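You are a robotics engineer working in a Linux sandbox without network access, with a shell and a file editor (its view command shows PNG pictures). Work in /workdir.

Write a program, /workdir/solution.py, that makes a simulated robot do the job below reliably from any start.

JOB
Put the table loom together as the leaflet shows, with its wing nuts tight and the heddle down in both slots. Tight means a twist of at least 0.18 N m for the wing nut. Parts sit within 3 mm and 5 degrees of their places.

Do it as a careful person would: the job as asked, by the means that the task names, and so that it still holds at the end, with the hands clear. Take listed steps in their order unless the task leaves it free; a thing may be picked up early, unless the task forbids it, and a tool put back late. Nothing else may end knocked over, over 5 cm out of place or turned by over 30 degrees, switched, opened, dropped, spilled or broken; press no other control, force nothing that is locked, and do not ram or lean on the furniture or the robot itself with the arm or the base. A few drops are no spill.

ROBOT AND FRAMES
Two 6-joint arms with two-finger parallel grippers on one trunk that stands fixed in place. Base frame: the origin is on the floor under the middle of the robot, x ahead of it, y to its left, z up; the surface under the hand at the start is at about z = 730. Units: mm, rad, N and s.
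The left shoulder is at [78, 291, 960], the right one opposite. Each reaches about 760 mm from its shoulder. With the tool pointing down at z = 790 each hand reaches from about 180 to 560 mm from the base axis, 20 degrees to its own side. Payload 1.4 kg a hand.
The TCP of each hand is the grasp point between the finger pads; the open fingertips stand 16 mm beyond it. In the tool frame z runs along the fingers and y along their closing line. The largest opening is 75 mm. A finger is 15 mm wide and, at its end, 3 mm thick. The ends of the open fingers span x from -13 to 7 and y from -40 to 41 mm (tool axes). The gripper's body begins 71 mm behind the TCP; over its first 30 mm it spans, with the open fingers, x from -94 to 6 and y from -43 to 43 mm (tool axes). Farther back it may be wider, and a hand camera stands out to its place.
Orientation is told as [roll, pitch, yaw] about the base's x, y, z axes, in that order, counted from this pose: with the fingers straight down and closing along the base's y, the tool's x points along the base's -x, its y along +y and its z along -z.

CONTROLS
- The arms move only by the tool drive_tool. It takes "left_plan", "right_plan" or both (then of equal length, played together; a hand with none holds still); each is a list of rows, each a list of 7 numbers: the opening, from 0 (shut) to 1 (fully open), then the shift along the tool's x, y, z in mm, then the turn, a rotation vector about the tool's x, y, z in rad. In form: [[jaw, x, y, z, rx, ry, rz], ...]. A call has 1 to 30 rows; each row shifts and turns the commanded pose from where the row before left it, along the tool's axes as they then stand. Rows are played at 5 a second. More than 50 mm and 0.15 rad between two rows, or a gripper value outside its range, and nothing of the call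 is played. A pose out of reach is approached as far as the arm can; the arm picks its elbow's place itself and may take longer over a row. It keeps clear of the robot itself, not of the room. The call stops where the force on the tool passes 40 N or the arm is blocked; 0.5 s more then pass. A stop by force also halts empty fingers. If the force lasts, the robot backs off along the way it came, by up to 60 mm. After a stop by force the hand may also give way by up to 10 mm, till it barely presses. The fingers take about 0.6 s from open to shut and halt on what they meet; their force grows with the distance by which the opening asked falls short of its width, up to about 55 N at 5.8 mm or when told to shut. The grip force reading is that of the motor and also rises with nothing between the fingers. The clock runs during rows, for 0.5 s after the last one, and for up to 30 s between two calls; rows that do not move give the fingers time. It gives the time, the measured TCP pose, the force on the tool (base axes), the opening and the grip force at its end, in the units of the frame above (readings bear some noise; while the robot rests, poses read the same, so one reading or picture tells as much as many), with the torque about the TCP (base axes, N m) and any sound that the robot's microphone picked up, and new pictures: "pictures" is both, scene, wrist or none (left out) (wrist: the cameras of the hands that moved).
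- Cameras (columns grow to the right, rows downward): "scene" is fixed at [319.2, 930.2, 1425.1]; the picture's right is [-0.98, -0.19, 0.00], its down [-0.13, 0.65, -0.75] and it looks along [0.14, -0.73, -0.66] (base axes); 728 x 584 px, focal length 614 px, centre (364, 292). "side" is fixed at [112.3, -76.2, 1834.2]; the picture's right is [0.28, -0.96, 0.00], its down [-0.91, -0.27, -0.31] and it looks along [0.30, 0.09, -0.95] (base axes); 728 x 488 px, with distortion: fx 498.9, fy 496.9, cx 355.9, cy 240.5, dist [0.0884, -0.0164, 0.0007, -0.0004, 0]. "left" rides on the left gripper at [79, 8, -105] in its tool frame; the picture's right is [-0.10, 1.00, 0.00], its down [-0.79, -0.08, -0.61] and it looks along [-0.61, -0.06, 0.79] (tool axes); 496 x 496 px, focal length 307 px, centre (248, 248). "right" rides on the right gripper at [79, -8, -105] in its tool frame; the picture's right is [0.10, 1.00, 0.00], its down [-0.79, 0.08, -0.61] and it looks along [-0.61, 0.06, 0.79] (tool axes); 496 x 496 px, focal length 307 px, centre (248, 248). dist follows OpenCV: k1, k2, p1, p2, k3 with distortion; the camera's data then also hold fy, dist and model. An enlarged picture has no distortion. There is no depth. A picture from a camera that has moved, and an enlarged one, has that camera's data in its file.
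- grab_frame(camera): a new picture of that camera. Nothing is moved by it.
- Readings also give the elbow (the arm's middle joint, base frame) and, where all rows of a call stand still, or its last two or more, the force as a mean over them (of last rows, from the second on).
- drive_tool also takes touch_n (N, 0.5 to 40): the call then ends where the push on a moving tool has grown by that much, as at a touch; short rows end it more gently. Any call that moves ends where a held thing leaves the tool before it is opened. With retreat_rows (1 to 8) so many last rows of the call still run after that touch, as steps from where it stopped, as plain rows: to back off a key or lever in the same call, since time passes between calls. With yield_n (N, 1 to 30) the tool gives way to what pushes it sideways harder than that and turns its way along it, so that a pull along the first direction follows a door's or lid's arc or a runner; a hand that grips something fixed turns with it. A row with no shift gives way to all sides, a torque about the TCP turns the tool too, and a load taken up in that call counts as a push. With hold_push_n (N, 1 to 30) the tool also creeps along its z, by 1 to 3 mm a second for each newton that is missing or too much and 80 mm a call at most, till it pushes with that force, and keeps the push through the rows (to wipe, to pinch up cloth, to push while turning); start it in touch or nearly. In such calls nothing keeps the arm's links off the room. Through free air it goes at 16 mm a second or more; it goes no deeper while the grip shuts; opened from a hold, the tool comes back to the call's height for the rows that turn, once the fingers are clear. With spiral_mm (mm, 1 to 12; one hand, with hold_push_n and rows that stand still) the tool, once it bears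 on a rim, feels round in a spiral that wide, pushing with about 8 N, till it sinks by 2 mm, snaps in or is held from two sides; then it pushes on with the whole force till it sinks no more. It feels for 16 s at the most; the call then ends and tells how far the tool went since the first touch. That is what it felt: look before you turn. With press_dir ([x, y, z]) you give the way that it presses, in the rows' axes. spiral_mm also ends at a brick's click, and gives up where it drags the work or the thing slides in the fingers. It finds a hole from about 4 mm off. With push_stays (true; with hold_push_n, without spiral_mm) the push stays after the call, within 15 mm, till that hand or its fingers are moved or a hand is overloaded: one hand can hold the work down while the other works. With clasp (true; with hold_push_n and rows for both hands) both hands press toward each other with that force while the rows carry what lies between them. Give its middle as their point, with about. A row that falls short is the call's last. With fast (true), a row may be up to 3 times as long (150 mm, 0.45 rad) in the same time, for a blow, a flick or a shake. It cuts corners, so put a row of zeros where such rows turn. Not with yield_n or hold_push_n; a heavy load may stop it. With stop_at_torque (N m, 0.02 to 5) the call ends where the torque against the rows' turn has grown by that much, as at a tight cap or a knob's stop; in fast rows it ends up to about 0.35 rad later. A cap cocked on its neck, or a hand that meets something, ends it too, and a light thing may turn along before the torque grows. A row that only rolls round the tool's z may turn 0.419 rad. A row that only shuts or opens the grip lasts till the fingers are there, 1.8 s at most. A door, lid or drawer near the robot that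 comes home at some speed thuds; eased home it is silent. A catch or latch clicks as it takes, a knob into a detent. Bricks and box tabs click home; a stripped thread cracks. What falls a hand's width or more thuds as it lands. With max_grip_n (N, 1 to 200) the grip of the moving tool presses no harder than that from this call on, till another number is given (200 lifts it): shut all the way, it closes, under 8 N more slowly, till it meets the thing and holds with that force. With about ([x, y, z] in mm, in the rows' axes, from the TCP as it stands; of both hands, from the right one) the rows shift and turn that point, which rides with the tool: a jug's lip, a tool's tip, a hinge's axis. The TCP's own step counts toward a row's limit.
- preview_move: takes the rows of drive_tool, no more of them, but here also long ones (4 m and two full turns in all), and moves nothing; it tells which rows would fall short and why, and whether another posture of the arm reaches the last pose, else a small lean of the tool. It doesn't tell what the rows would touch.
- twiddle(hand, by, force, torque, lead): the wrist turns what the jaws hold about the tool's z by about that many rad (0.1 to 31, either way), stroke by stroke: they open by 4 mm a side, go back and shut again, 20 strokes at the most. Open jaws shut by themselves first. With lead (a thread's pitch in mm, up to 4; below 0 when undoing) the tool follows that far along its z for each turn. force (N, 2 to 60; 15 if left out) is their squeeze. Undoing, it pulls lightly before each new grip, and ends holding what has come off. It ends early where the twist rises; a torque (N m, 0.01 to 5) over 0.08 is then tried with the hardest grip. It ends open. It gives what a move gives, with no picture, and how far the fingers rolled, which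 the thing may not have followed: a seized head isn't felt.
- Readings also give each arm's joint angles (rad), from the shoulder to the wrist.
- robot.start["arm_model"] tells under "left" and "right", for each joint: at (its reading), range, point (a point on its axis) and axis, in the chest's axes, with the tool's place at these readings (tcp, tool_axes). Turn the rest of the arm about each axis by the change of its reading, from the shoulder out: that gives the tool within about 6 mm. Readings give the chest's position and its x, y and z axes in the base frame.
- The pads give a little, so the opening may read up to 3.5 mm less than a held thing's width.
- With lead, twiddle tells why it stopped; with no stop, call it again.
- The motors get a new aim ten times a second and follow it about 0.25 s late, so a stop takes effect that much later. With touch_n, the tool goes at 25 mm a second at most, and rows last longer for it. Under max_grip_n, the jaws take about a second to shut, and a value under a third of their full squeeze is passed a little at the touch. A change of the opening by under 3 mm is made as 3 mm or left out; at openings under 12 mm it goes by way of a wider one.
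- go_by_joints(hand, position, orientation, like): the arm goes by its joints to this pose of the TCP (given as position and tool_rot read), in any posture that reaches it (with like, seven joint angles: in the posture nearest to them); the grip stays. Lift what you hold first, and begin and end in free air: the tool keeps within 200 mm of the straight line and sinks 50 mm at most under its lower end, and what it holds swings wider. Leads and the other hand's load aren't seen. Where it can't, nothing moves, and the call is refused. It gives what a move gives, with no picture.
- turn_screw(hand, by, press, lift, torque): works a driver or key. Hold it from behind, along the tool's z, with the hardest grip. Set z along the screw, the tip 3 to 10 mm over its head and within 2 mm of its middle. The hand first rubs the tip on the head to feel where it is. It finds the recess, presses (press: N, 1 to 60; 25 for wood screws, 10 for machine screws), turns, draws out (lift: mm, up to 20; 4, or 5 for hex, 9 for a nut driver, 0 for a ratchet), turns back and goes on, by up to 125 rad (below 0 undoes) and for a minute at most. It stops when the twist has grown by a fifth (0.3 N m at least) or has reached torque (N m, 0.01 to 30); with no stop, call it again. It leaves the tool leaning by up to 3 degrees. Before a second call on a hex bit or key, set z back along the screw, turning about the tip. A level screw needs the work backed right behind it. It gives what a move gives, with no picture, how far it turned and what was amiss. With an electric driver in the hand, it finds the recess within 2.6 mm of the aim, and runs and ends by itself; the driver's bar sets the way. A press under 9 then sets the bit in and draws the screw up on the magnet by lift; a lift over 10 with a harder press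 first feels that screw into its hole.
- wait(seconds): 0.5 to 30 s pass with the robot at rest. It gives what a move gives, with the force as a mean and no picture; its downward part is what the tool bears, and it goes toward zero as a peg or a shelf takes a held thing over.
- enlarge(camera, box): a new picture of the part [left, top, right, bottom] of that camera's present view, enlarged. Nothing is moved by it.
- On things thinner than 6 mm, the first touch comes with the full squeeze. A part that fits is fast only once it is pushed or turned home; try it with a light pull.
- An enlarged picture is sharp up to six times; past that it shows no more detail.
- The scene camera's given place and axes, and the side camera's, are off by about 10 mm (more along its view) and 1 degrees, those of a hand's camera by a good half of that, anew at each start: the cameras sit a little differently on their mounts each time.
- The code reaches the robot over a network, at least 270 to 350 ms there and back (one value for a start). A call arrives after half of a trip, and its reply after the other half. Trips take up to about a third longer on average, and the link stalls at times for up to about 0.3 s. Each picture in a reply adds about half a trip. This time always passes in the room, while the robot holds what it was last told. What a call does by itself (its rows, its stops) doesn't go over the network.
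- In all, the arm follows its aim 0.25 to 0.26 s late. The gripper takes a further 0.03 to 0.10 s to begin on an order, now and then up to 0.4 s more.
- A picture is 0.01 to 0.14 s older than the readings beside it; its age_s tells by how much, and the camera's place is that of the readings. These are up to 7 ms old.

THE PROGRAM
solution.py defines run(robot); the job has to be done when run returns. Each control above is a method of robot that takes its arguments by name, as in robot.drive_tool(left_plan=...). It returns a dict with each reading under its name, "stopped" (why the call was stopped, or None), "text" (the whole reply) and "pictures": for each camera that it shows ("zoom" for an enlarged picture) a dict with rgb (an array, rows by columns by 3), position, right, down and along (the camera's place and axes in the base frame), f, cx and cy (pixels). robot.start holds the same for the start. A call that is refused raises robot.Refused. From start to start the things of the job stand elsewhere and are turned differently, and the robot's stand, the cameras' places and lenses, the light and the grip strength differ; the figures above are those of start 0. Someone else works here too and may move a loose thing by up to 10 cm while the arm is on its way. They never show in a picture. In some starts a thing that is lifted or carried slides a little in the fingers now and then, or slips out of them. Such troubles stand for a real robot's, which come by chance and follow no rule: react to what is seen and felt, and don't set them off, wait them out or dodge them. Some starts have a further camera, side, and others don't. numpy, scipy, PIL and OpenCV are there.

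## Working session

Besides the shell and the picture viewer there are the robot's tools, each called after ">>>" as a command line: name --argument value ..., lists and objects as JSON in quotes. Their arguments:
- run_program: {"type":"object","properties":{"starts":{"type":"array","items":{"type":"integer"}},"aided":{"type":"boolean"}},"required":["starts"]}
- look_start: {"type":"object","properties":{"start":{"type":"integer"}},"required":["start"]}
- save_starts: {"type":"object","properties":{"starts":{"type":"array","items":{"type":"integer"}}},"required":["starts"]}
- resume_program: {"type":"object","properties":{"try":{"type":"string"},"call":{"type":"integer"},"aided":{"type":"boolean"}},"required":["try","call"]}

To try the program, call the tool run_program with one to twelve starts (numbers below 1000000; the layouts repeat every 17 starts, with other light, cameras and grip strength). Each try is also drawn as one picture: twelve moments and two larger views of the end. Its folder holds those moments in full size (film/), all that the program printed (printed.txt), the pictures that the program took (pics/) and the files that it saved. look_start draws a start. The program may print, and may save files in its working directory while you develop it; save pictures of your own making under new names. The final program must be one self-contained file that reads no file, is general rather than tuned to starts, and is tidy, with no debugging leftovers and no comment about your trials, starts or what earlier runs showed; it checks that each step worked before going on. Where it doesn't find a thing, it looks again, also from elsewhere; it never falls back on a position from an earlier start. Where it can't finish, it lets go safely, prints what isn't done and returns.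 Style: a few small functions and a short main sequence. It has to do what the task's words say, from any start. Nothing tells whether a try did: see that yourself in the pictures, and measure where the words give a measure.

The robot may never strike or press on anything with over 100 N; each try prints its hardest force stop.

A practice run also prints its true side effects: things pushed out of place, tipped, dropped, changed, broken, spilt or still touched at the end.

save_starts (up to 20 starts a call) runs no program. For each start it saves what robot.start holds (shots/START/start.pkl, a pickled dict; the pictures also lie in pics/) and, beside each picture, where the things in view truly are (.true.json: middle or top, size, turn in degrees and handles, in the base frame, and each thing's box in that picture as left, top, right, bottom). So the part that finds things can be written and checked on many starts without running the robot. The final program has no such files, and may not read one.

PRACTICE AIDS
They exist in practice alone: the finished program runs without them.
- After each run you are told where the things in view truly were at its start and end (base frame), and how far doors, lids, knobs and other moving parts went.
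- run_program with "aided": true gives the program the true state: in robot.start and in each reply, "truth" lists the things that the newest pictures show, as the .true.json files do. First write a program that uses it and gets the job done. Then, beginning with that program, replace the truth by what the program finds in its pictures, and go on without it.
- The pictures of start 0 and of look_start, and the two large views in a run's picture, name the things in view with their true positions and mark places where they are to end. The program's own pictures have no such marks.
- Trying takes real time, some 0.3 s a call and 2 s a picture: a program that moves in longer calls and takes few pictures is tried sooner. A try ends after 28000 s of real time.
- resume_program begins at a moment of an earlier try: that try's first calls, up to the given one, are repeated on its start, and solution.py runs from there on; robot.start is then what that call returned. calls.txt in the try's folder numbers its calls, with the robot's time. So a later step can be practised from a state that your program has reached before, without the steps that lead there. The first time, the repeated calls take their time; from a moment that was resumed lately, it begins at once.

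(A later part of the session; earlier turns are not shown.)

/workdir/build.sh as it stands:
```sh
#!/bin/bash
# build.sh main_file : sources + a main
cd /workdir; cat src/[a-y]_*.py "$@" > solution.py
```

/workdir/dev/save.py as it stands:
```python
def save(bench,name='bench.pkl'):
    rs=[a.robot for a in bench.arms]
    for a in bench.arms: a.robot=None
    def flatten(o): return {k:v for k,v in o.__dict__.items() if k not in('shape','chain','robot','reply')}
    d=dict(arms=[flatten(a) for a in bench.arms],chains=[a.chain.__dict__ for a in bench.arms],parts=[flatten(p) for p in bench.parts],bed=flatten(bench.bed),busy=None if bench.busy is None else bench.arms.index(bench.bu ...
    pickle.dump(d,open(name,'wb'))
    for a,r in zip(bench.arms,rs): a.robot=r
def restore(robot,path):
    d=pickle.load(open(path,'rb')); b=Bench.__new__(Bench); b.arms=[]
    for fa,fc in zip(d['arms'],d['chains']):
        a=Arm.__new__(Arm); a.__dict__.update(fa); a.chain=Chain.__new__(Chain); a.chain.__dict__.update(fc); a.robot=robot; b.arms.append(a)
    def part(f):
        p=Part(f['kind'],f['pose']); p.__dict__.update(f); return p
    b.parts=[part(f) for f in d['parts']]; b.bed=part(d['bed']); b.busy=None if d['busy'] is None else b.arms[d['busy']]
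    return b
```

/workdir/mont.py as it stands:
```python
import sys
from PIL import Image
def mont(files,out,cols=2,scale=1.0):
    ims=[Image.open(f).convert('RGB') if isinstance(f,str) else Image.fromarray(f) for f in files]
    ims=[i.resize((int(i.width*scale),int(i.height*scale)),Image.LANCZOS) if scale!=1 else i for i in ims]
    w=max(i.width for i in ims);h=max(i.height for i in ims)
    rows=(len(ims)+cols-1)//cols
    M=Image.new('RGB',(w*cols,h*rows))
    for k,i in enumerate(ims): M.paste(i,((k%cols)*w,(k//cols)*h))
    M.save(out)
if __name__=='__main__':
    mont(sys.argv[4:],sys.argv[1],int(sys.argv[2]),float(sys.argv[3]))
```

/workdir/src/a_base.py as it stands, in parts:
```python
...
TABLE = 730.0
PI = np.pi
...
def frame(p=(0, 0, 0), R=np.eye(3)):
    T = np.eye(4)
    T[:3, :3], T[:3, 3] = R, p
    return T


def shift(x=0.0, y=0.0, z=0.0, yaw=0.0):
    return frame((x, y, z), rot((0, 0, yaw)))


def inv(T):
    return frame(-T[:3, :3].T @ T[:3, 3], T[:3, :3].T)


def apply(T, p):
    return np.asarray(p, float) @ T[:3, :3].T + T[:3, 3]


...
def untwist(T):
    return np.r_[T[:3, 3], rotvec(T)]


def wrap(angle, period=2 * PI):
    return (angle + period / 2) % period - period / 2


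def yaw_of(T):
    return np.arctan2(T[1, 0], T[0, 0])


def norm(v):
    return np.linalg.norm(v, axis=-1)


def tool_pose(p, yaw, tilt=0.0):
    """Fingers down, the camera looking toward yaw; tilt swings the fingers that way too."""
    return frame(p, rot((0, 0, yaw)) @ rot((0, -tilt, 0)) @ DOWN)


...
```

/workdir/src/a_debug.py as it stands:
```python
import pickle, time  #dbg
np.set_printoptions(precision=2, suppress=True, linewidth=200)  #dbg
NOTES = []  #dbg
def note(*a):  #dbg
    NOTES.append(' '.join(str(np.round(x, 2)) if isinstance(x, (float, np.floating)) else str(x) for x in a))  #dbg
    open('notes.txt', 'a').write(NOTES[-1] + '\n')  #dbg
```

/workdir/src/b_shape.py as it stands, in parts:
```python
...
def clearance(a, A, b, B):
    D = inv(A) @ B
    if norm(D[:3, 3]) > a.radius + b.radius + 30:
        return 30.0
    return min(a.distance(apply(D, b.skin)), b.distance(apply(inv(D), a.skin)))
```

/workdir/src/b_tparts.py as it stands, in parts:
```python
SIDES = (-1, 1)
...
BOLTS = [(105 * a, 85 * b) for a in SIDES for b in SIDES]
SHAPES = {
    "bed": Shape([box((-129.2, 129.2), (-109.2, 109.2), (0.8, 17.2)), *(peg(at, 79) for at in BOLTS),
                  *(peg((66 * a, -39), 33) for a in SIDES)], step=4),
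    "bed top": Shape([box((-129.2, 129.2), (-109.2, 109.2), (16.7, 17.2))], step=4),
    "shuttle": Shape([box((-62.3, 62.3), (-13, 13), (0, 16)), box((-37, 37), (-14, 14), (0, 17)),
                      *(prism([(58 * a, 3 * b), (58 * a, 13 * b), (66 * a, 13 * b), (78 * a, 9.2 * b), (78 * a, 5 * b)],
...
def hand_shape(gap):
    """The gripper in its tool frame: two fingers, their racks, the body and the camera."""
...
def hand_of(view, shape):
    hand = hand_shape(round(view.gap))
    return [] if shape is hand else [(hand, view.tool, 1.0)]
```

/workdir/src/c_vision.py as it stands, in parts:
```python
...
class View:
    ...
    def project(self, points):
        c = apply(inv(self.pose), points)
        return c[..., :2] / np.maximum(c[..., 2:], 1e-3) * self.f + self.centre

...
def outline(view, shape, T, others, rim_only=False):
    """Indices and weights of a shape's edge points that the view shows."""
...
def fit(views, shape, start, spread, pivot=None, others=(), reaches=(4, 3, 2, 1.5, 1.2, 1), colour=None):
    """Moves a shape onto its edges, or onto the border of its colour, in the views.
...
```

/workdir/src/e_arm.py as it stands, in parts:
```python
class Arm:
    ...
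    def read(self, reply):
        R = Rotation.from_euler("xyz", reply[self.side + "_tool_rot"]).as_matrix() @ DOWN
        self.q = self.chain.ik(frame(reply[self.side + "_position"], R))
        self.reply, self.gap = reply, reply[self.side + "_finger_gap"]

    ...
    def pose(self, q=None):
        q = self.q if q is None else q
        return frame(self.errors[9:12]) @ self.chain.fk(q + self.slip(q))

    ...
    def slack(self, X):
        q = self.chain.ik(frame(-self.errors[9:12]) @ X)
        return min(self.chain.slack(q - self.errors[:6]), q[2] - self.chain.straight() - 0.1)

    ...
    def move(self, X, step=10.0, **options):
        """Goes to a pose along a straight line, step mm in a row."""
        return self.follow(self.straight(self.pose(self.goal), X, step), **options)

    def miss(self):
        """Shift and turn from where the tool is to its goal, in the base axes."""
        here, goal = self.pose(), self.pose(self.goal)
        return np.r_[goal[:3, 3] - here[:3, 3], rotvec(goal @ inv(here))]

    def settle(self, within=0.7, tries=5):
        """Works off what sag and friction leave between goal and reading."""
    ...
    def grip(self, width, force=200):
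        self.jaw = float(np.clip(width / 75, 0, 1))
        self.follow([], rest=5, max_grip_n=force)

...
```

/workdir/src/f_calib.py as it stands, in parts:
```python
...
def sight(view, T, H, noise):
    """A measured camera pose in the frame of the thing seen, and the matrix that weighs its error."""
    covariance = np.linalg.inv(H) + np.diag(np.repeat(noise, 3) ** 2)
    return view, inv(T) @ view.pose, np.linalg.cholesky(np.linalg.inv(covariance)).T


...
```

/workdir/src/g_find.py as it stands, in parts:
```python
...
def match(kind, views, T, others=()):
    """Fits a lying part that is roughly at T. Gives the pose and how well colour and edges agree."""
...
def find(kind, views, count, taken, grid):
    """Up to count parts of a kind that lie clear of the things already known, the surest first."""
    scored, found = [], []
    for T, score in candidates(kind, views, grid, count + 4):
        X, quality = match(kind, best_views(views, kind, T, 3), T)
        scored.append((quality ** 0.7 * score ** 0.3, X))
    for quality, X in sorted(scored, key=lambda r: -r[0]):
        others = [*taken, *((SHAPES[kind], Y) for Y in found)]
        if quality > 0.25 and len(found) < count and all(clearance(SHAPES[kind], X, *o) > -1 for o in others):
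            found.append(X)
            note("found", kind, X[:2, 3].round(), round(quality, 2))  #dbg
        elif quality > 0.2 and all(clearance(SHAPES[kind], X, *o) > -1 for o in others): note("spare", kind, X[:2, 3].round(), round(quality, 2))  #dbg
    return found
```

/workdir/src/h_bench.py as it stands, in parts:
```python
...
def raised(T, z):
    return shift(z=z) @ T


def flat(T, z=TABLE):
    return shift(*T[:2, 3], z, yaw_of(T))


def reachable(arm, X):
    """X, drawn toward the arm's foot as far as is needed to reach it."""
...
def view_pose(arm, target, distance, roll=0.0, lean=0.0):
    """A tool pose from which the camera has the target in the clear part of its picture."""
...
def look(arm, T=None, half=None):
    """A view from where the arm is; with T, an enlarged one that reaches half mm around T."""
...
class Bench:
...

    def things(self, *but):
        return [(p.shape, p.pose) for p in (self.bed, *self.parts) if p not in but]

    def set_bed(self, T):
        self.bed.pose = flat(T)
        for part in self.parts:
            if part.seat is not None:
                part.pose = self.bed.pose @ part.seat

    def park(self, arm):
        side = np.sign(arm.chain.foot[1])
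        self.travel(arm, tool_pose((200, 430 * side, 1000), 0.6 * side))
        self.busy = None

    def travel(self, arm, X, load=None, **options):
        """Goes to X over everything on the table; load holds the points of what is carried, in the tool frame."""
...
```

>>> run_program --starts '[0,7,13]' --aided true

```text
start 0: the program ran to its end; ended at 157 s after 53 calls; force stops 0; side effects: none; picture: runs/011_start0/film.png
truly, at the start (base frame, mm): loom bed middle [427.0, 194.0, 770.0], turned -96.0 degrees; frame riser middle [474.0, 21.0, 737.0], turned 82.0 degrees; frame riser middle [318.0, -149.0, 737.0], turned 143.0 degrees; frame riser middle [478.0, -78.0, 737.0], turned -104.0 degrees; frame riser middle [400.0, -36.0, 737.0], turned -21.0 degrees; side rail middle [574.0, 489.0, 746.0], turned -81.0 degrees; side rail middle [568.0, 578.0, 746.0], turned -103.0 degrees; warp beam middle [563.0, 369.0, 741.0], turned -1.0 degrees; warp beam middle [482.0, 424.0, 741.0], turned 4.0 degrees; heddle block middle [411.0, 13.0, 751.0], turned 89.0 degrees; heddle block middle [531.0, -130.0, 751.0], turned -89.0 degrees; rigid heddle middle [634.0, 206.0, 772.0], turned -67.0 degrees; wound shuttle middle [383.0, -288.0, 739.0], turned -173.0 degrees; wing nut middle [619.0, 37.0, 739.0], turned 157.0 degrees; wing nut middle [755.0, -104.0, 739.0], turned 136.0 degrees; wing nut middle [385.0, -177.0, 739.0], turned -39.0 degrees
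truly, at the end (base frame, mm): loom bed middle [427.0, 194.0, 770.0], turned -96.0 degrees; frame riser middle [474.0, 21.0, 737.0], turned 82.0 degrees; frame riser middle [318.0, -149.0, 737.0], turned 143.0 degrees; frame riser middle [478.0, -78.0, 737.0], turned -104.0 degrees; frame riser middle [400.0, -36.0, 737.0], turned -21.0 degrees; side rail middle [574.0, 489.0, 746.0], turned -81.0 degrees; side rail middle [568.0, 578.0, 746.0], turned -103.0 degrees; warp beam middle [563.0, 369.0, 741.0], turned -1.0 degrees; warp beam middle [482.0, 424.0, 741.0], turned 4.0 degrees; heddle block middle [411.0, 13.0, 751.0], turned 89.0 degrees; heddle block middle [531.0, -130.0, 751.0], turned -89.0 degrees; rigid heddle middle [634.0, 206.0, 772.0], turned -67.0 degrees; wound shuttle middle [383.0, -288.0, 739.0], turned -173.0 degrees; wing nut middle [619.0, 37.0, 739.0], turned 157.0 degrees; wing nut middle [755.0, -104.0, 739.0], turned 136.0 degrees; wing nut middle [385.0, -177.0, 739.0], turned -39.0 degrees
16 bed [427.69 196.1 ] -96.19 18

start 7: the program ran to its end; ended at 162 s after 55 calls; force stops 0; side effects: none; picture: runs/011_start7/film.png
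truly, at the start (base frame, mm): loom bed middle [386.0, 69.0, 770.0], turned -92.0 degrees; frame riser middle [233.0, -81.0, 737.0], turned 20.0 degrees; frame riser middle [241.0, -342.0, 737.0], turned 165.0 degrees; frame riser middle [345.0, -237.0, 737.0], turned -68.0 degrees; frame riser middle [456.0, -203.0, 737.0], turned -109.0 degrees; side rail middle [399.0, 327.0, 746.0], turned 81.0 degrees; side rail middle [379.0, 262.0, 746.0], turned -95.0 degrees; warp beam middle [385.0, 478.0, 741.0], turned -169.0 degrees; warp beam middle [562.0, 331.0, 741.0], turned -82.0 degrees; heddle block middle [379.0, -125.0, 751.0], turned -103.0 degrees; heddle block middle [519.0, -189.0, 751.0], turned -172.0 degrees; rigid heddle middle [543.0, 63.0, 772.0], turned -89.0 degrees; wound shuttle middle [490.0, -324.0, 739.0], turned -130.0 degrees; wing nut middle [612.0, -72.0, 739.0], turned 139.0 degrees; wing nut middle [281.0, -209.0, 739.0], turned -47.0 degrees; wing nut middle [596.0, -183.0, 739.0], turned 62.0 degrees
truly, at the end (base frame, mm): loom bed middle [386.0, 69.0, 770.0], turned -92.0 degrees; frame riser middle [233.0, -81.0, 737.0], turned 20.0 degrees; frame riser middle [241.0, -342.0, 737.0], turned 165.0 degrees; frame riser middle [345.0, -237.0, 737.0], turned -68.0 degrees; frame riser middle [456.0, -203.0, 737.0], turned -109.0 degrees; side rail middle [399.0, 327.0, 746.0], turned 81.0 degrees; side rail middle [379.0, 262.0, 746.0], turned -95.0 degrees; warp beam middle [385.0, 478.0, 741.0], turned -169.0 degrees; warp beam middle [562.0, 331.0, 741.0], turned -82.0 degrees; heddle block middle [379.0, -125.0, 751.0], turned -103.0 degrees; heddle block middle [519.0, -189.0, 751.0], turned -172.0 degrees; rigid heddle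 middle [543.0, 63.0, 772.0], turned -89.0 degrees; wound shuttle middle [490.0, -324.0, 739.0], turned -130.0 degrees; wing nut middle [612.0, -72.0, 739.0], turned 139.0 degrees; wing nut middle [281.0, -209.0, 739.0], turned -47.0 degrees; wing nut middle [596.0, -183.0, 739.0], turned 62.0 degrees
16 bed [389.88  69.84] -91.63 17

start 13: the program ran to its end; ended at 155 s after 53 calls; force stops 0; side effects: none; picture: runs/011_start13/film.png
truly, at the start (base frame, mm): loom bed middle [522.0, 100.0, 770.0], turned -93.0 degrees; frame riser middle [492.0, -408.0, 737.0], turned 33.0 degrees; frame riser middle [452.0, -360.0, 737.0], turned -83.0 degrees; frame riser middle [373.0, 74.0, 737.0], turned -139.0 degrees; frame riser middle [794.0, -228.0, 737.0], turned 78.0 degrees; side rail middle [518.0, 391.0, 746.0], turned -87.0 degrees; side rail middle [613.0, 474.0, 746.0], turned -98.0 degrees; warp beam middle [558.0, 273.0, 741.0], turned -4.0 degrees; warp beam middle [531.0, 337.0, 741.0], turned -2.0 degrees; heddle block middle [489.0, -256.0, 751.0], turned 114.0 degrees; heddle block middle [504.0, -141.0, 751.0], turned -72.0 degrees; rigid heddle middle [689.0, 73.0, 772.0], turned -91.0 degrees; wound shuttle middle [644.0, -217.0, 739.0], turned -77.0 degrees; wing nut middle [371.0, -29.0, 739.0], turned -86.0 degrees; wing nut middle [442.0, -91.0, 739.0], turned 131.0 degrees; wing nut middle [418.0, -293.0, 739.0], turned -80.0 degrees
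truly, at the end (base frame, mm): loom bed middle [522.0, 100.0, 770.0], turned -93.0 degrees; frame riser middle [492.0, -408.0, 737.0], turned 33.0 degrees; frame riser middle [452.0, -360.0, 737.0], turned -83.0 degrees; frame riser middle [373.0, 74.0, 737.0], turned -139.0 degrees; frame riser middle [794.0, -228.0, 737.0], turned 78.0 degrees; side rail middle [518.0, 391.0, 746.0], turned -87.0 degrees; side rail middle [613.0, 474.0, 746.0], turned -98.0 degrees; warp beam middle [558.0, 273.0, 741.0], turned -4.0 degrees; warp beam middle [531.0, 337.0, 741.0], turned -2.0 degrees; heddle block middle [489.0, -256.0, 751.0], turned 114.0 degrees; heddle block middle [504.0, -141.0, 751.0], turned -72.0 degrees; rigid heddle middle [689.0, 73.0, 772.0], turned -91.0 degrees; wound shuttle middle [644.0, -217.0, 739.0], turned -77.0 degrees; wing nut middle [371.0, -29.0, 739.0], turned -86.0 degrees; wing nut middle [442.0, -91.0, 739.0], turned 131.0 degrees; wing nut middle [418.0, -293.0, 739.0], turned -80.0 degrees
12 bed [525.16  98.81] -93.64 16
```

```bash
cd /workdir; tail -3 runs/011_start13/calls.txt; cat > dev/m2.py <<'EOF'
def run(robot):
    bench=restore(robot,'/workdir/runs/011_start13/bench.pkl'); arm=bench.arms[0]
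    def say(t): print(t,arm.pose()[:3,3],'miss',arm.miss()[:3],'F',arm.reply['left_force'],'gap',arm.gap,arm.reply['stopped'])
    p=apply(bench.bed.pose,(-105,-85,40))
    X=tool_pose(p,0,0)@shift(1,0,-10)
    bench.travel(arm,raised(X,60)); arm.settle(); arm.move(X); arm.settle(); say('at'); look(arm)
    arm.grip(0); say('gripped')
    for k in range(3):
        X=shift(-10)@X; arm.move(X,step=4,rest=2); say('pull')
    arm.grip(75); say('open'); arm.move(raised(X,70)); look(arm)
    # heddle: lean grasp
    h=[p for p in bench.parts if p.kind=='heddle'][0]
    print('heddle',h.pose[:3,3],57.3*yaw_of(h.pose))
    bench.travel(arm,view_pose(arm,h.pose[:3,3]+(0,0,30),260)); look(arm)
    # push the stand's end sideways with shut fingers
    e=h.pose[:3,0]*np.sign(h.pose[1,0]); p=h.pose[:3,3]+e*100; p[2]=TABLE+9
    X=tool_pose(p-(8,0,0),-0.15,0.8)@shift(1,0,-10); print('slack',arm.slack(X))
    arm.grip(0); bench.travel(arm,raised(shift(-25)@X,10)); arm.move(X); arm.settle(); look(arm); say('beside')
    for k in range(4):
        X=shift(*(-e*8)[:2])@X; arm.move(X,step=4,rest=2); say('push')
    look(arm); arm.move(shift(*(e*30)[:2])@X); bench.park(arm)
EOF
./build.sh dev/save.py dev/m2.py
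```

```text
51 124.5 s grab_frame
52 153.4 s drive_tool
53 154.5 s drive_tool
```

>>> resume_program --try "011_start13" --call 53 --aided true

```text
start 13: the program ran to its end; ended at 225 s after 39 calls; force stops 0; side effects: none; picture: runs/012_start13/film.png
truly, at the start (base frame, mm): loom bed middle [522.0, 100.0, 770.0], turned -93.0 degrees; frame riser middle [492.0, -408.0, 737.0], turned 33.0 degrees; frame riser middle [452.0, -360.0, 737.0], turned -83.0 degrees; frame riser middle [373.0, 74.0, 737.0], turned -139.0 degrees; frame riser middle [794.0, -228.0, 737.0], turned 78.0 degrees; side rail middle [518.0, 391.0, 746.0], turned -87.0 degrees; side rail middle [613.0, 474.0, 746.0], turned -98.0 degrees; warp beam middle [558.0, 273.0, 741.0], turned -4.0 degrees; warp beam middle [531.0, 337.0, 741.0], turned -2.0 degrees; heddle block middle [489.0, -256.0, 751.0], turned 114.0 degrees; heddle block middle [504.0, -141.0, 751.0], turned -72.0 degrees; rigid heddle middle [689.0, 73.0, 772.0], turned -91.0 degrees; wound shuttle middle [644.0, -217.0, 739.0], turned -77.0 degrees; wing nut middle [371.0, -29.0, 739.0], turned -86.0 degrees; wing nut middle [442.0, -91.0, 739.0], turned 131.0 degrees; wing nut middle [418.0, -293.0, 739.0], turned -80.0 degrees
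truly, at the end (base frame, mm): loom bed middle [519.0, 103.0, 770.0], turned -92.0 degrees; frame riser middle [492.0, -408.0, 737.0], turned 33.0 degrees; frame riser middle [452.0, -360.0, 737.0], turned -83.0 degrees; frame riser middle [373.0, 74.0, 737.0], turned -139.0 degrees; frame riser middle [794.0, -228.0, 737.0], turned 78.0 degrees; side rail middle [518.0, 391.0, 746.0], turned -87.0 degrees; side rail middle [613.0, 474.0, 746.0], turned -98.0 degrees; warp beam middle [558.0, 273.0, 741.0], turned -4.0 degrees; warp beam middle [531.0, 337.0, 741.0], turned -2.0 degrees; heddle block middle [489.0, -256.0, 751.0], turned 114.0 degrees; heddle block middle [504.0, -141.0, 751.0], turned -72.0 degrees; rigid heddle middle [688.0, 59.0, 772.0], turned -91.0 degrees; wound shuttle middle [644.0, -217.0, 739.0], turned -77.0 degrees; wing nut middle [371.0, -29.0, 739.0], turned -86.0 degrees; wing nut middle [442.0, -91.0, 739.0], turned 131.0 degrees; wing nut middle [418.0, -293.0, 739.0], turned -80.0 degrees
at [446.09 209.63 780.68] miss [-0.11 -0.64 -0.69] F [-2.0, 0.8, -0.8] gap 75.0 None
gripped [446.68 209.02 781.39] miss [-0.7  -0.03 -1.39] F [-1.5, -0.1, 0.1] gap 5.4 None
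pull [445.69 207.31 781.56] miss [-9.72  1.68 -1.57] F [6.4, -1.1, -0.6] gap 5.4 None
pull [444.52 207.45 781.43] miss [-18.55   1.54  -1.43] F [7.2, -1.4, 0.4] gap 5.7 None
pull [443.52 207.27 781.44] miss [-27.55   1.72  -1.45] F [9.0, -0.7, -0.9] gap 5.7 None
open [419.09 209.84 779.62] miss [-3.12 -0.85  0.37] F [2.2, 0.1, -0.6] gap 75.0 None
heddle [692.49  72.2  734.49] 89.03657312657218
slack 0.27485867146821075
beside [680.4  171.78 746.93] miss [-2.01  1.59 -1.69] F [3.4, -1.2, 0.7] gap 0.0 None
push [680.48 170.48 746.74] miss [-2.22 -5.11 -1.5 ] F [-2.8, 1.7, 2.1] gap 0.0 None
push [678.64 163.61 744.61] miss [-0.52 -6.24  0.63] F [-3.8, 1.4, 1.0] gap 0.0 None
push [675.89 153.8  742.83] miss [ 2.1  -4.42  2.4 ] F [-6.4, 2.0, 2.0] gap 0.0 None
push [675.7  147.14 743.1 ] miss [ 2.15 -5.77  2.14] F [-5.9, 2.9, 2.6] gap 0.0 None
```

```bash
cd /workdir; ls runs/012_start13/pics runs/012_start13/film; python mont.py tmp/a.png 3 0.9 $(ls runs/012_start13/pics/*_left.png | tail -5) runs/012_start13/film/$(ls runs/012_start13/film | tail -1)
```

```text
runs/012_start13/film:
00_0s.png
01_12s.png
02_31s.png
03_45s.png
04_57s.png
05_71s.png
06_95s.png
07_112s.png
08_153s.png
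09_171s.png
10_204s.png
11_225s.png

runs/012_start13/pics:
087_left.json
087_left.png
095_left.json
095_left.png
098_left.json
098_left.png
108_left.json
108_left.png
113_left.json
113_left.png
```

View /workdir/tmp/a.png

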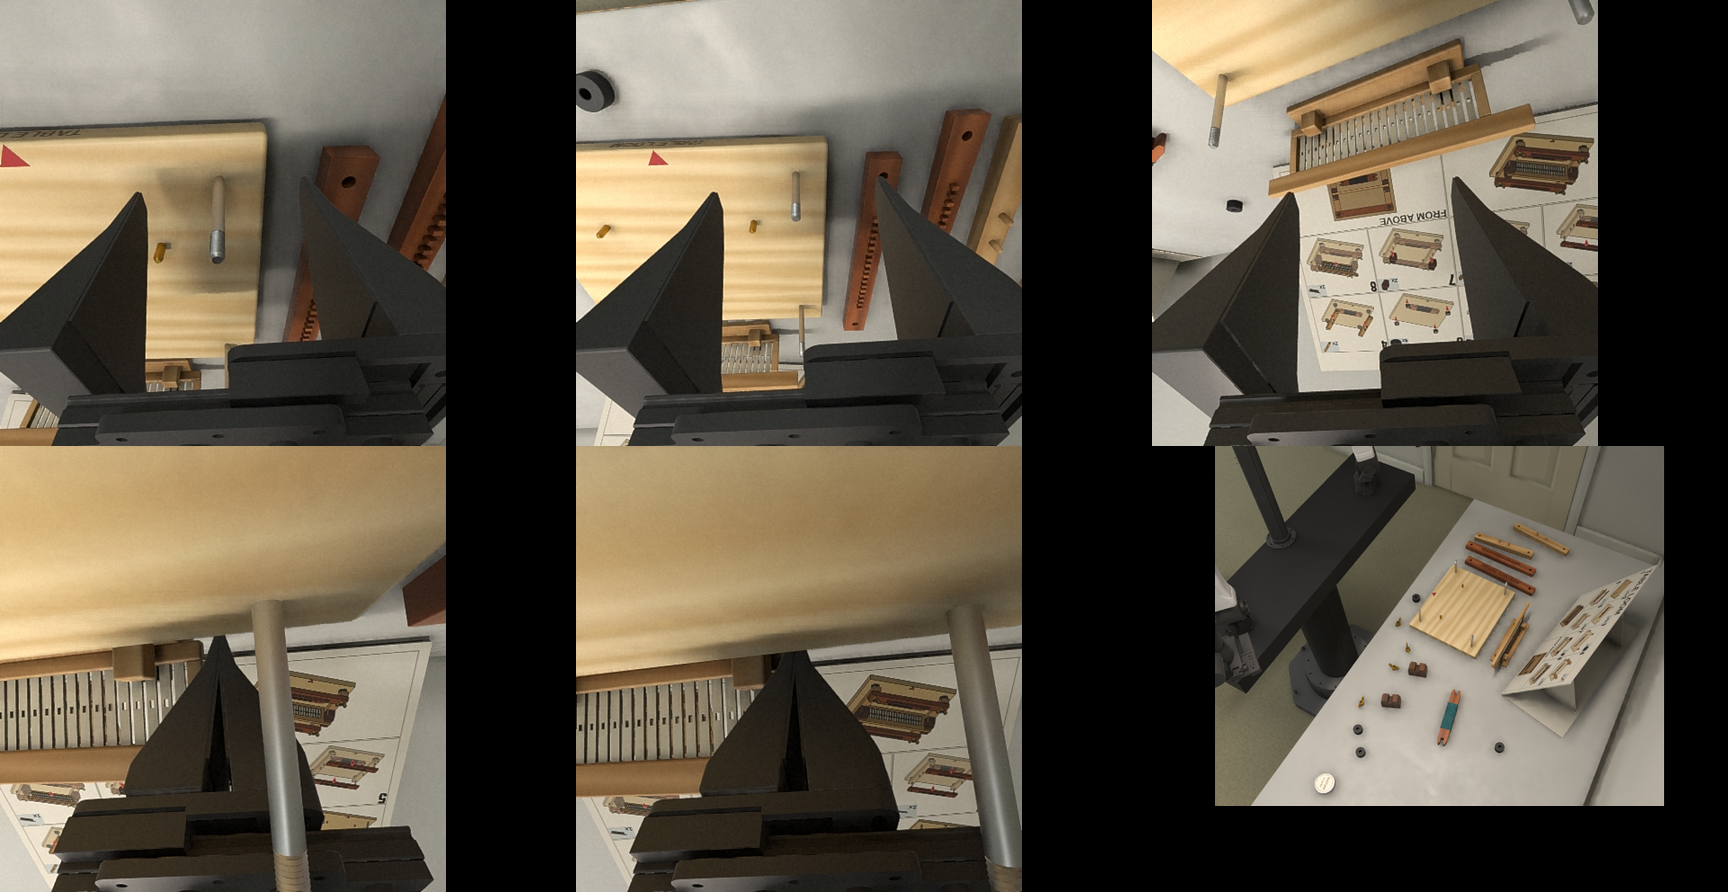

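```bash
cd /workdir; python - <<'EOF'
from PIL import Image
from mont import mont
import numpy as np
a=Image.open('runs/012_start13/film/00_0s.png');b=Image.open('runs/012_start13/film/11_225s.png');print(a.size,b.size)
w,h=b.size
box=(int(.45*w),int(.3*h),int(.8*w),int(.72*h))
mont([np.array(i.convert('RGB').crop(box).resize((640,620),Image.BICUBIC)) for i in(a,b)],'tmp/a.png',2)
EOF
```

```text
(640, 400) (640, 400)
```

View /workdir/tmp/a.png

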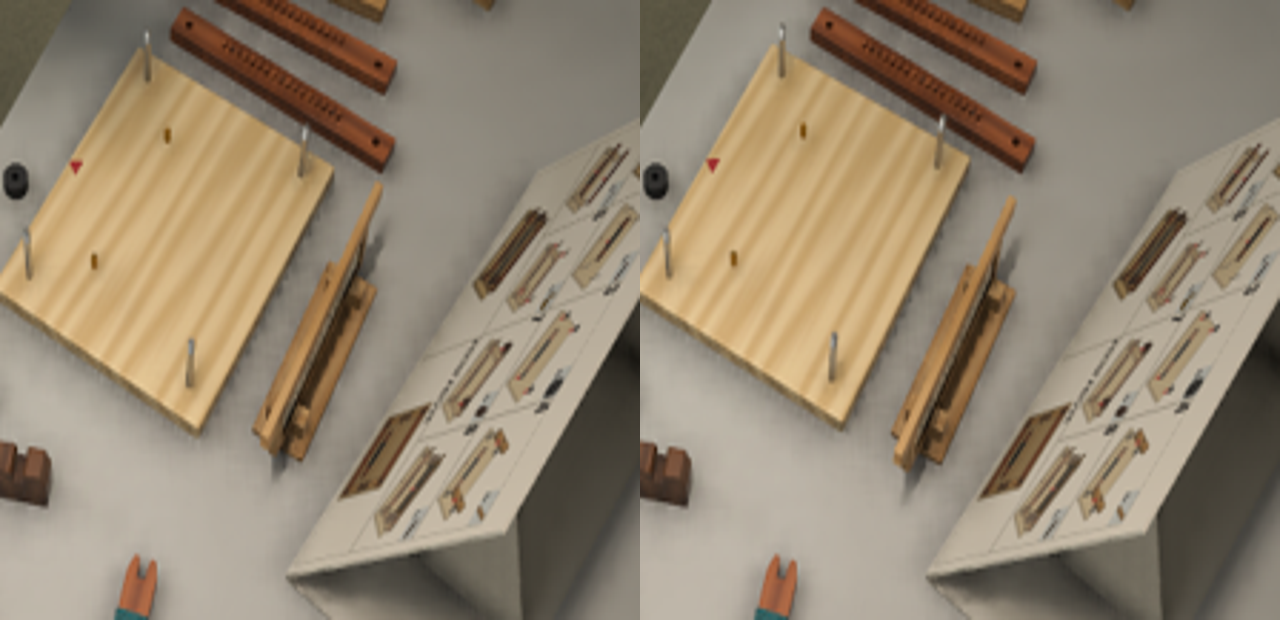

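```bash
cd /workdir; cat > src/i_plan.py <<'EOF'
# ---------------------------------------------------------------- choosing grasps

SEATS = {  # the leaflet's steps: places on the bed, and the height above them at which a part engages
    "shuttle": ([shift(0, -39, 18)], 15),
    "riser": ([shift(*at, 18) for at in BOLTS], 61),
    "rail": ([shift(105 * a, 0, 32, PI / 2) for a in SIDES], 47),
    "beam": ([shift(0, 85 * a, 52) for a in SIDES], 27),
    "nut": ([shift(*at, 68) for at in BOLTS], 11),
    "block": ([shift(105 * a, 0, 52, PI / 2) for a in SIDES], 12),
    "heddle": ([shift(0, 0, 25)], 14),
}
GRIPS = {  # width, height of the pinch, its offsets toward the camera (best first), yaw
    "shuttle": [(28, 7, (20, 0, -20), 0)],
    "riser": [(24, 7, (0,), 0)],
    "rail": [(24, 8, (35, 50, 15, -15), 0)],
    "beam": [(26, 7, (45, 60, 20, -20, -50), 0)],
    "nut": [(14.5, 7, (0,), 0)],
    "block": [(22, 18, (0,), 0), (50, 18, (0,), PI / 2)],
    "heddle": [(8, 60, (35, 10, 60, -20, -50), 0)],
}
PINCH = shift(1, 0, -10)


def turns(kind, round_kinds=("riser",)):
    """The turns about z that leave a part as it was."""
    count = 16 if kind in round_kinds else 2
    return [shift(yaw=2 * PI * i / count) for i in range(count)]


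class Grasp:
    """Where the tool is in a part's frame, how wide the part is there, and how awkward it is."""

    def __init__(self, pose, width, cost):
        self.pose, self.width, self.cost = pose, width, cost
        self.opening = min(75, width + 20)


@cache
def grasps(kind):
    out = []
    for width, height, offsets, yaw in GRIPS[kind]:
        for (rank, offset), tilt, turn in product(enumerate(offsets), (0, 0.15, 0.3, 0.45, 0.6, 0.75, 0.88), turns(kind)):
            G = turn @ tool_pose((-offset, 0, height), yaw, tilt) @ PINCH
            lowest = apply(G, hand_shape(width).solids[0])[:, 2].min()
            out.append(Grasp(raised(G, max(0, 2.5 - lowest)), width, 0.15 * rank + 1.5 * tilt + 0.2 * yaw))
    return out


def ease(arm, X, rise):
    """The arm's slack at X and that far above it; ample slack counts no more than enough."""
    return min(arm.slack(X), arm.slack(raised(X, rise)), 0.3)


def room(X, gap, things):
    """The least distance between the hand at X and the table or a thing."""
    hand = hand_shape(round(gap))
    return min(apply(X, hand.skin)[:, 2].min() - TABLE + 2, *(clearance(hand, X, *t) for t in things))


class Plan:
    """An arm, a part, a grasp on it, and the pose in which it is to be put down."""

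    def __init__(self, arm, part, grasp, target, cost):
        self.arm, self.part, self.grasp, self.target, self.cost = arm, part, grasp, target, cost


def plans(bench, part, targets, rise):
    """The ways to bring a part to one of the targets in one go, the best first."""
    found = []
    for arm, grasp in product(bench.arms, grasps(part.kind)):
        take = ease(arm, part.pose @ grasp.pose, 15)
        for target in targets if take > 0.02 else ():
            put = ease(arm, target @ grasp.pose, rise)
            if put > 0.05:
                found.append(Plan(arm, part, grasp, target, grasp.cost - 2 * take - 3 * put))
    things = bench.things(part)
    for plan in sorted(found, key=lambda p: p.cost):
        G, gap = plan.grasp.pose, plan.grasp.opening
        if room(part.pose @ G, gap, bench.things()) > 3 and room(plan.target @ G, gap, things) > 2:
            yield plan


EOF
cat > src/j_work.py <<'EOF'
# ---------------------------------------------------------------- picking and placing

def nearest(kind, T, old):
    """Of the poses that look the same as T, the one nearest to the old one."""
    if kind == "riser":
        return T @ shift(yaw=yaw_of(old) - yaw_of(T))
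    return min((T @ turn for turn in turns(kind)), key=lambda X: abs(wrap(yaw_of(X) - yaw_of(old))))


def inspect(bench, arm, part):
    """Measures a lying part from where the arm is. False if it is not where it was."""
    others = bench.things(part)
    T, quality = match(part.kind, [look(arm)], part.pose, others)
    view = look(arm, T, part.shape.radius + 15)
    T, sharp, _ = fit([view], part.shape, T, (2, 2, 1, 0.004, 0.004, 0.1), others=others, reaches=(6, 4, 3, 2, 2, 1.5))
    note("inspect", part.kind, (T - part.pose)[:3, 3], 57.3 * wrap(yaw_of(T) - yaw_of(part.pose), PI), quality, sharp)  #dbg
    show(view, [(part.shape, T)], others)  #dbg
    part.pose = nearest(part.kind, flat(T, part.pose[2, 3]), part.pose)
    return quality > 0.3


def pick(bench, plan):
    """Takes the part. Gives its pose in the tool frame."""
    arm, part, grasp = plan.arm, plan.part, plan.grasp
    arm.jaw = 1.0
    bench.travel(arm, reachable(arm, raised(part.pose @ grasp.pose, 60)))
    inspect(bench, arm, part)
    arm.jaw = grasp.opening / 75
    arm.move(reachable(arm, raised(part.pose @ grasp.pose, 22)), rest=1)
    arm.settle()
    inspect(bench, arm, part)
    arm.move(part.pose @ grasp.pose, step=6, rest=1)
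    arm.settle()
    held = inv(arm.pose()) @ part.pose
    note("at grasp", arm.miss()[:3])  #dbg
    arm.grip(0)
    note("gripped", arm.gap, arm.miss()[:3])  #dbg
    held = inv(grasp.pose)
    arm.move(reachable(arm, raised(part.pose @ grasp.pose, 25)), step=6)
    return held


def measure_held(views, part, held, spread=(2, 0.7, 2, 0.015, 0.04, 0.015)):
    tool = views[0].tool
    if part.kind == "nut":
        spread = (*spread[:5], 0.2)
    T, quality, _ = fit(views, part.shape, tool @ held, spread, tool @ inv(PINCH), reaches=(8, 6, 4, 3, 2, 1.5, 1.2))
    return inv(tool) @ T, quality


def measure_bed(bench, views, bed, hiding, spread):
    others = [(p.shape, bed @ p.seat, 1.5) for p in bench.parts if p.seat is not None] + hiding
    T, quality, _ = fit(views, SHAPES["bed"], bed, spread, views[0].tool, others, (8, 6, 4, 3, 2, 1.5, 1.2, 1))
    return T, quality


def line_up(bench, arm, part, held, seat, height):
    """Brings the held part to that height over its seat, by sight. Gives the bed's pose and the grip as seen."""
    bed, spread = bench.bed.pose, (4, 4, 3, 0.006, 0.006, 0.01)
    X = bed @ raised(seat, height) @ inv(held)
    bench.travel(arm, reachable(arm, raised(X @ shift(35), 45)), apply(held, part.shape.skin))
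    for step in range(5):
        views = [look(arm)]
        if part.shape.radius < 60:
            views.append(look(arm, arm.pose() @ held, part.shape.radius + 25))
        held, sure = measure_held(views, part, held)
        bed, quality = measure_bed(bench, views, bed, [(part.shape, views[0].tool @ held, 2.0)], spread)
        spread = (1.5, 1.5, 1, 0.003, 0.003, 0.003)
        off = untwist(inv(bed @ raised(seat, height)) @ arm.pose() @ held)
        note("line", part.kind, off * (1, 1, 1, 57, 57, 57), sure, quality, "held", untwist(held @ GRASP[0]) * (1, 1, 1, 57, 57, 57), "bed", untwist(inv(bench.bed.pose) @ bed) * (1, 1, 1, 57, 57, 57))  #dbg
        for v in views: show(v, [(part.shape, v.tool @ held), (SHAPES["bed"], bed)], [(part.shape, v.tool @ held, 0.0)] + [(p.shape, bed @ p.seat, 0) for p in bench.parts if p.seat is not None])  #dbg
        if norm(off[:2]) + abs(off[5]) * part.shape.radius * (part.kind not in ("riser", "nut")) < 0.7 and abs(off[2]) < 3:
            break
        arm.move(bed @ raised(seat, height) @ inv(held), rest=1)
        arm.settle(0.4)
    return bed, held


EOF
cat >> src/a_debug.py <<'EOF'
SHOWN = [0]; GRASP = [np.eye(4)]  #dbg
def show(view, items, others=(), scale=1):  #dbg
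    img = view.rgb.copy()  #dbg
    for k, (shape, T) in enumerate(items):  #dbg
        i, w = outline(view, shape, T, [*(o for o in others if o[0] is not shape), *hand_of(view, shape)])  #dbg
        for u in view.project(apply(T, shape.points[i])): cv2.circle(img, tuple(np.rint(u * 8).astype(int)), 4, [(0, 255, 0), (255, 0, 255), (0, 255, 255)][k % 3], -1, cv2.LINE_AA, 3)  #dbg
    SHOWN[0] += 1; cv2.imwrite(f'show_{SHOWN[0]:03d}.jpg', img[..., ::-1], [1, 93]); note('  show', SHOWN[0])  #dbg
EOF
python - <<'EOF'
p='/workdir/src/h_bench.py'; s=open(p).read()
s=s.replace('''    def things(self, *but):
        return [(p.shape, p.pose) for p in (self.bed, *self.parts) if p not in but]
''','''    def things(self, *but):
        """Shape, pose and a margin of doubt for the bed and the parts."""
        return [(p.shape, p.pose, 1.0) for p in (self.bed, *self.parts) if p not in but]
''')
open(p,'w').write(s)
p='/workdir/src/g_find.py'; s=open(p).read()
s=s.replace("clearance(SHAPES[kind], X, *o)","clearance(SHAPES[kind], X, *o[:2])")
open(p,'w').write(s)
p='/workdir/src/i_plan.py'; s=open(p).read()
s=s.replace("clearance(hand, X, *t)","clearance(hand, X, *t[:2])")
open(p,'w').write(s)
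EOF
tail -1 runs/011_start7/calls.txt
cat > dev/m3.py <<'EOF'
def put(bench,kind,seat):
    rise=SEATS[kind][1]+8
    ps=[next(plans(bench,p,[bench.bed.pose@seat@t for t in turns(kind,('riser','nut'))],rise),None) for p in bench.parts if p.kind==kind and p.seat is None]
    ps=[p for p in ps if p]
    if not ps: note('no plan',kind); return
    plan=min(ps,key=lambda p:p.cost); arm,part=plan.arm,plan.part; GRASP[0]=plan.grasp.pose
    seat=inv(bench.bed.pose)@plan.target
    note('PLAN',kind,arm.side,part.pose[:2,3],plan.grasp.cost,plan.cost)
    held=pick(bench,plan)
    bed,held=line_up(bench,arm,part,held,seat,rise)
    def say(t): note(t,untwist(inv(bed@seat)@arm.pose()@held)*(1,1,1,57,57,57),'F',arm.reply[arm.side+'_force'],arm.gap,arm.reply['stopped'])
    for h in (rise-16,-1):
        arm.move(bed@raised(seat,h)@inv(held),step=3,rest=2); say('down')
    v=look(arm); show(v,[(part.shape,bed@seat)])
    arm.grip(plan.grasp.opening); arm.move(reachable(arm,raised(arm.pose(arm.goal),50)),rest=1)
    part.seat=seat; bench.set_bed(bed)
    v=look(arm); show(v,[(part.shape,bed@seat),(SHAPES['bed'],bed)],[(part.shape,bed@seat,0)])
def run(robot):
    bench=restore(robot,'/workdir/runs/011_start7/bench.pkl')
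    for kind in ('shuttle','riser','rail','beam'):
        for seat in SEATS[kind][0]: put(bench,kind,seat)
    bench.park(bench.busy); save(bench)
EOF
./build.sh dev/save.py dev/m3.py
```

```text
55 161.8 s drive_tool
```

>>> resume_program --try "011_start7" --call 55 --aided true

```text
start 7: the program crashed; ended at 192 s after 14 calls; force stops 0; side effects: none; picture: runs/013_start7/film.png
truly, at the start (base frame, mm): loom bed middle [386.0, 69.0, 770.0], turned -92.0 degrees; frame riser middle [233.0, -81.0, 737.0], turned 20.0 degrees; frame riser middle [241.0, -342.0, 737.0], turned 165.0 degrees; frame riser middle [345.0, -237.0, 737.0], turned -68.0 degrees; frame riser middle [456.0, -203.0, 737.0], turned -109.0 degrees; side rail middle [399.0, 327.0, 746.0], turned 81.0 degrees; side rail middle [379.0, 262.0, 746.0], turned -95.0 degrees; warp beam middle [385.0, 478.0, 741.0], turned -169.0 degrees; warp beam middle [562.0, 331.0, 741.0], turned -82.0 degrees; heddle block middle [379.0, -125.0, 751.0], turned -103.0 degrees; heddle block middle [519.0, -189.0, 751.0], turned -172.0 degrees; rigid heddle middle [543.0, 63.0, 772.0], turned -89.0 degrees; wound shuttle middle [490.0, -324.0, 739.0], turned -130.0 degrees; wing nut middle [612.0, -72.0, 739.0], turned 139.0 degrees; wing nut middle [281.0, -209.0, 739.0], turned -47.0 degrees; wing nut middle [596.0, -183.0, 739.0], turned 62.0 degrees
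truly, at the end (base frame, mm): loom bed middle [386.0, 69.0, 770.0], turned -92.0 degrees; frame riser middle [233.0, -81.0, 737.0], turned 20.0 degrees; frame riser middle [241.0, -342.0, 737.0], turned 165.0 degrees; frame riser middle [345.0, -237.0, 737.0], turned -68.0 degrees; frame riser middle [456.0, -203.0, 737.0], turned -109.0 degrees; side rail middle [399.0, 327.0, 746.0], turned 81.0 degrees; side rail middle [379.0, 262.0, 746.0], turned -95.0 degrees; warp beam middle [385.0, 478.0, 741.0], turned -169.0 degrees; warp beam middle [562.0, 331.0, 741.0], turned -82.0 degrees; heddle block middle [379.0, -125.0, 751.0], turned -103.0 degrees; heddle block middle [519.0, -189.0, 751.0], turned -172.0 degrees; rigid heddle middle [543.0, 63.0, 772.0], turned -89.0 degrees; wound shuttle middle [490.0, -324.0, 739.0], turned -130.0 degrees; wing nut middle [612.0, -72.0, 739.0], turned 139.0 degrees; wing nut middle [281.0, -209.0, 739.0], turned -47.0 degrees; wing nut middle [596.0, -183.0, 739.0], turned 62.0 degrees
Traceback (most recent call last):
  File "solution.py", line 1021, in run
    for seat in SEATS[kind][0]: put(bench,kind,seat)
                                ~~~^^^^^^^^^^^^^^^^^
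  File "solution.py", line 1009, in put
    held=pick(bench,plan)
  File "solution.py", line 940, in pick
    arm.settle()
    ~~~~~~~~~~^^
  File "solution.py", line 522, in settle
    self.read(self.robot.drive_tool(**{self.side + "_plan": [self.row(goal), self.row(goal)]}))
              ~~~~~~~~~~~~~~~~~~~~~^^^^^^^^^^^^^^^^^^^^^^^^^^^^^^^^^^^^^^^^^^^^^^^^^^^^^^^^^^^
Refused: row 1 steps farther than a row can; nothing moved
```

```bash
cd /workdir; cat runs/013_start7/notes.txt; tail -16 runs/013_start7/calls.txt | cut -c1-200; python mont.py tmp/a.png 3 1 runs/013_start7/show_*.jpg runs/013_start7/film/11*
```

```text
no plan shuttle
PLAN riser left [236.17 -80.06] 0.0 -1.5
inspect riser [-2.25 -2.68  1.57] 2.96 0.47 0.55
  show 1
inspect riser [0.4  0.26 1.72] -2.14 0.51 0.52
  show 2
53 131.4 s grab_frame
54 159.6 s drive_tool
55 161.8 s drive_tool
56 176.7 s drive_tool
57 181.5 s drive_tool
58 181.8 s grab_frame
59 182.4 s enlarge
60 184.1 s drive_tool
61 185.1 s drive_tool
62 186.1 s drive_tool
63 187.1 s drive_tool
64 188.1 s drive_tool
65 189.1 s drive_tool
66 189.4 s grab_frame
67 190.0 s enlarge
68 191.2 s drive_tool
```

View /workdir/tmp/a.png

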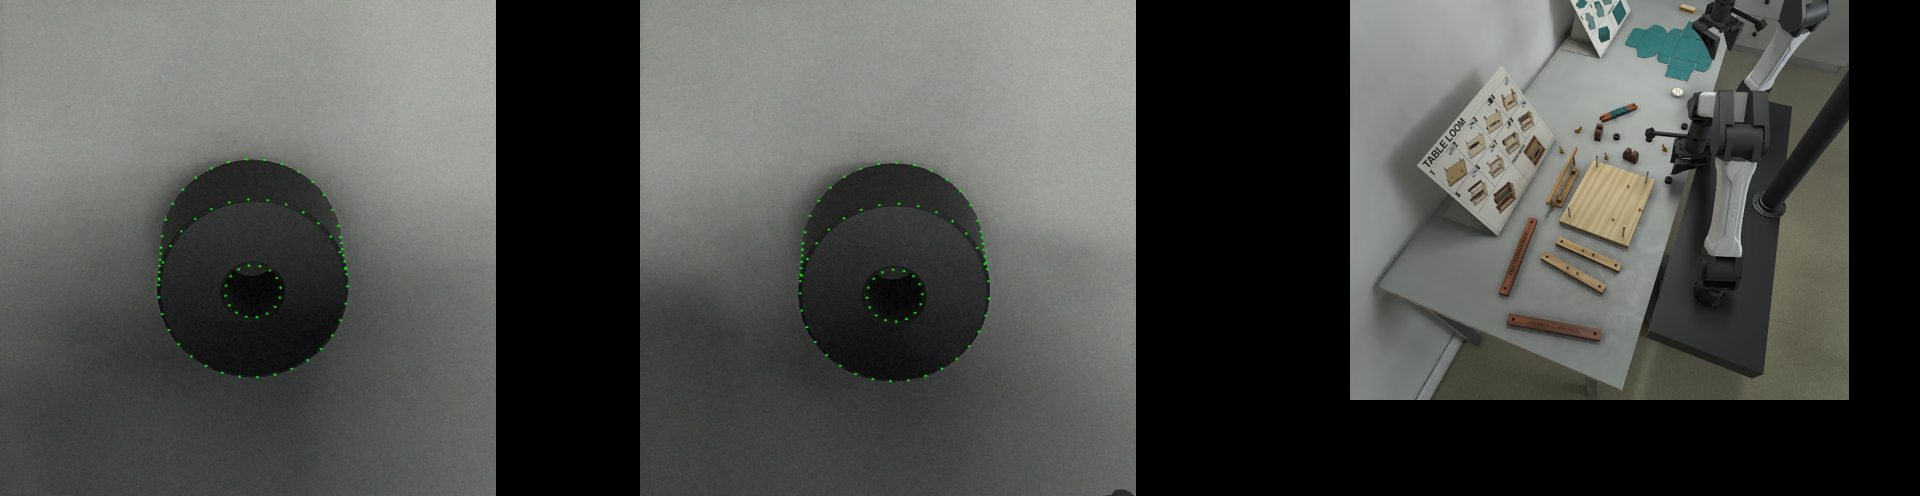

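```bash
cd /workdir; cat >> dev/save.py <<'EOF'
class Logged:
    def __init__(s,r): s.r=r; s.start=r.start; s.Refused=r.Refused; s.n=0
    def __getattr__(s,name):
        f=getattr(s.r,name)
        def g(**k):
            out=f(**k); s.n+=1
            if name not in('grab_frame','enlarge'):
                open('replies.txt','a').write(f"#{s.n} {name} {[(a,len(b) if a.endswith('plan') else b) for a,b in k.items()]}\n{out['text']}\n")
            return out
        return g
EOF
sed -i "s#restore(robot,#restore(Logged(robot),#" dev/m3.py; ./build.sh dev/save.py dev/m3.py
```

```text
(no output)
```

>>> resume_program --try "011_start7" --call 55 --aided true

```text
start 7: the program crashed; ended at 191 s after 14 calls; force stops 0; side effects: none; picture: runs/014_start7/film.png
truly, at the start (base frame, mm): loom bed middle [386.0, 69.0, 770.0], turned -92.0 degrees; frame riser middle [233.0, -81.0, 737.0], turned 20.0 degrees; frame riser middle [241.0, -342.0, 737.0], turned 165.0 degrees; frame riser middle [345.0, -237.0, 737.0], turned -68.0 degrees; frame riser middle [456.0, -203.0, 737.0], turned -109.0 degrees; side rail middle [399.0, 327.0, 746.0], turned 81.0 degrees; side rail middle [379.0, 262.0, 746.0], turned -95.0 degrees; warp beam middle [385.0, 478.0, 741.0], turned -169.0 degrees; warp beam middle [562.0, 331.0, 741.0], turned -82.0 degrees; heddle block middle [379.0, -125.0, 751.0], turned -103.0 degrees; heddle block middle [519.0, -189.0, 751.0], turned -172.0 degrees; rigid heddle middle [543.0, 63.0, 772.0], turned -89.0 degrees; wound shuttle middle [490.0, -324.0, 739.0], turned -130.0 degrees; wing nut middle [612.0, -72.0, 739.0], turned 139.0 degrees; wing nut middle [281.0, -209.0, 739.0], turned -47.0 degrees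; wing nut middle [596.0, -183.0, 739.0], turned 62.0 degrees
truly, at the end (base frame, mm): loom bed middle [386.0, 69.0, 770.0], turned -92.0 degrees; frame riser middle [233.0, -81.0, 737.0], turned 20.0 degrees; frame riser middle [241.0, -342.0, 737.0], turned 165.0 degrees; frame riser middle [345.0, -237.0, 737.0], turned -68.0 degrees; frame riser middle [456.0, -203.0, 737.0], turned -109.0 degrees; side rail middle [399.0, 327.0, 746.0], turned 81.0 degrees; side rail middle [379.0, 262.0, 746.0], turned -95.0 degrees; warp beam middle [385.0, 478.0, 741.0], turned -169.0 degrees; warp beam middle [562.0, 331.0, 741.0], turned -82.0 degrees; heddle block middle [379.0, -125.0, 751.0], turned -103.0 degrees; heddle block middle [519.0, -189.0, 751.0], turned -172.0 degrees; rigid heddle middle [543.0, 63.0, 772.0], turned -89.0 degrees; wound shuttle middle [490.0, -324.0, 739.0], turned -130.0 degrees; wing nut middle [612.0, -72.0, 739.0], turned 139.0 degrees; wing nut middle [281.0, -209.0, 739.0], turned -47.0 degrees; wing nut middle [596.0, -183.0, 739.0], turned 62.0 degrees
Traceback (most recent call last):
  File "solution.py", line 1031, in run
    for seat in SEATS[kind][0]: put(bench,kind,seat)
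                                ~~~^^^^^^^^^^^^^^^^^
  File "solution.py", line 1019, in put
    held=pick(bench,plan)
  File "solution.py", line 940, in pick
    arm.settle()
    ~~~~~~~~~~^^
  File "solution.py", line 522, in settle
    self.read(self.robot.drive_tool(**{self.side + "_plan": [self.row(goal), self.row(goal)]}))
              ~~~~~~~~~~~~~~~~~~~~~^^^^^^^^^^^^^^^^^^^^^^^^^^^^^^^^^^^^^^^^^^^^^^^^^^^^^^^^^^^
  File "solution.py", line 1006, in g
    out=f(**k); s.n+=1
Refused: row 1 steps farther than a row can; nothing moved
```

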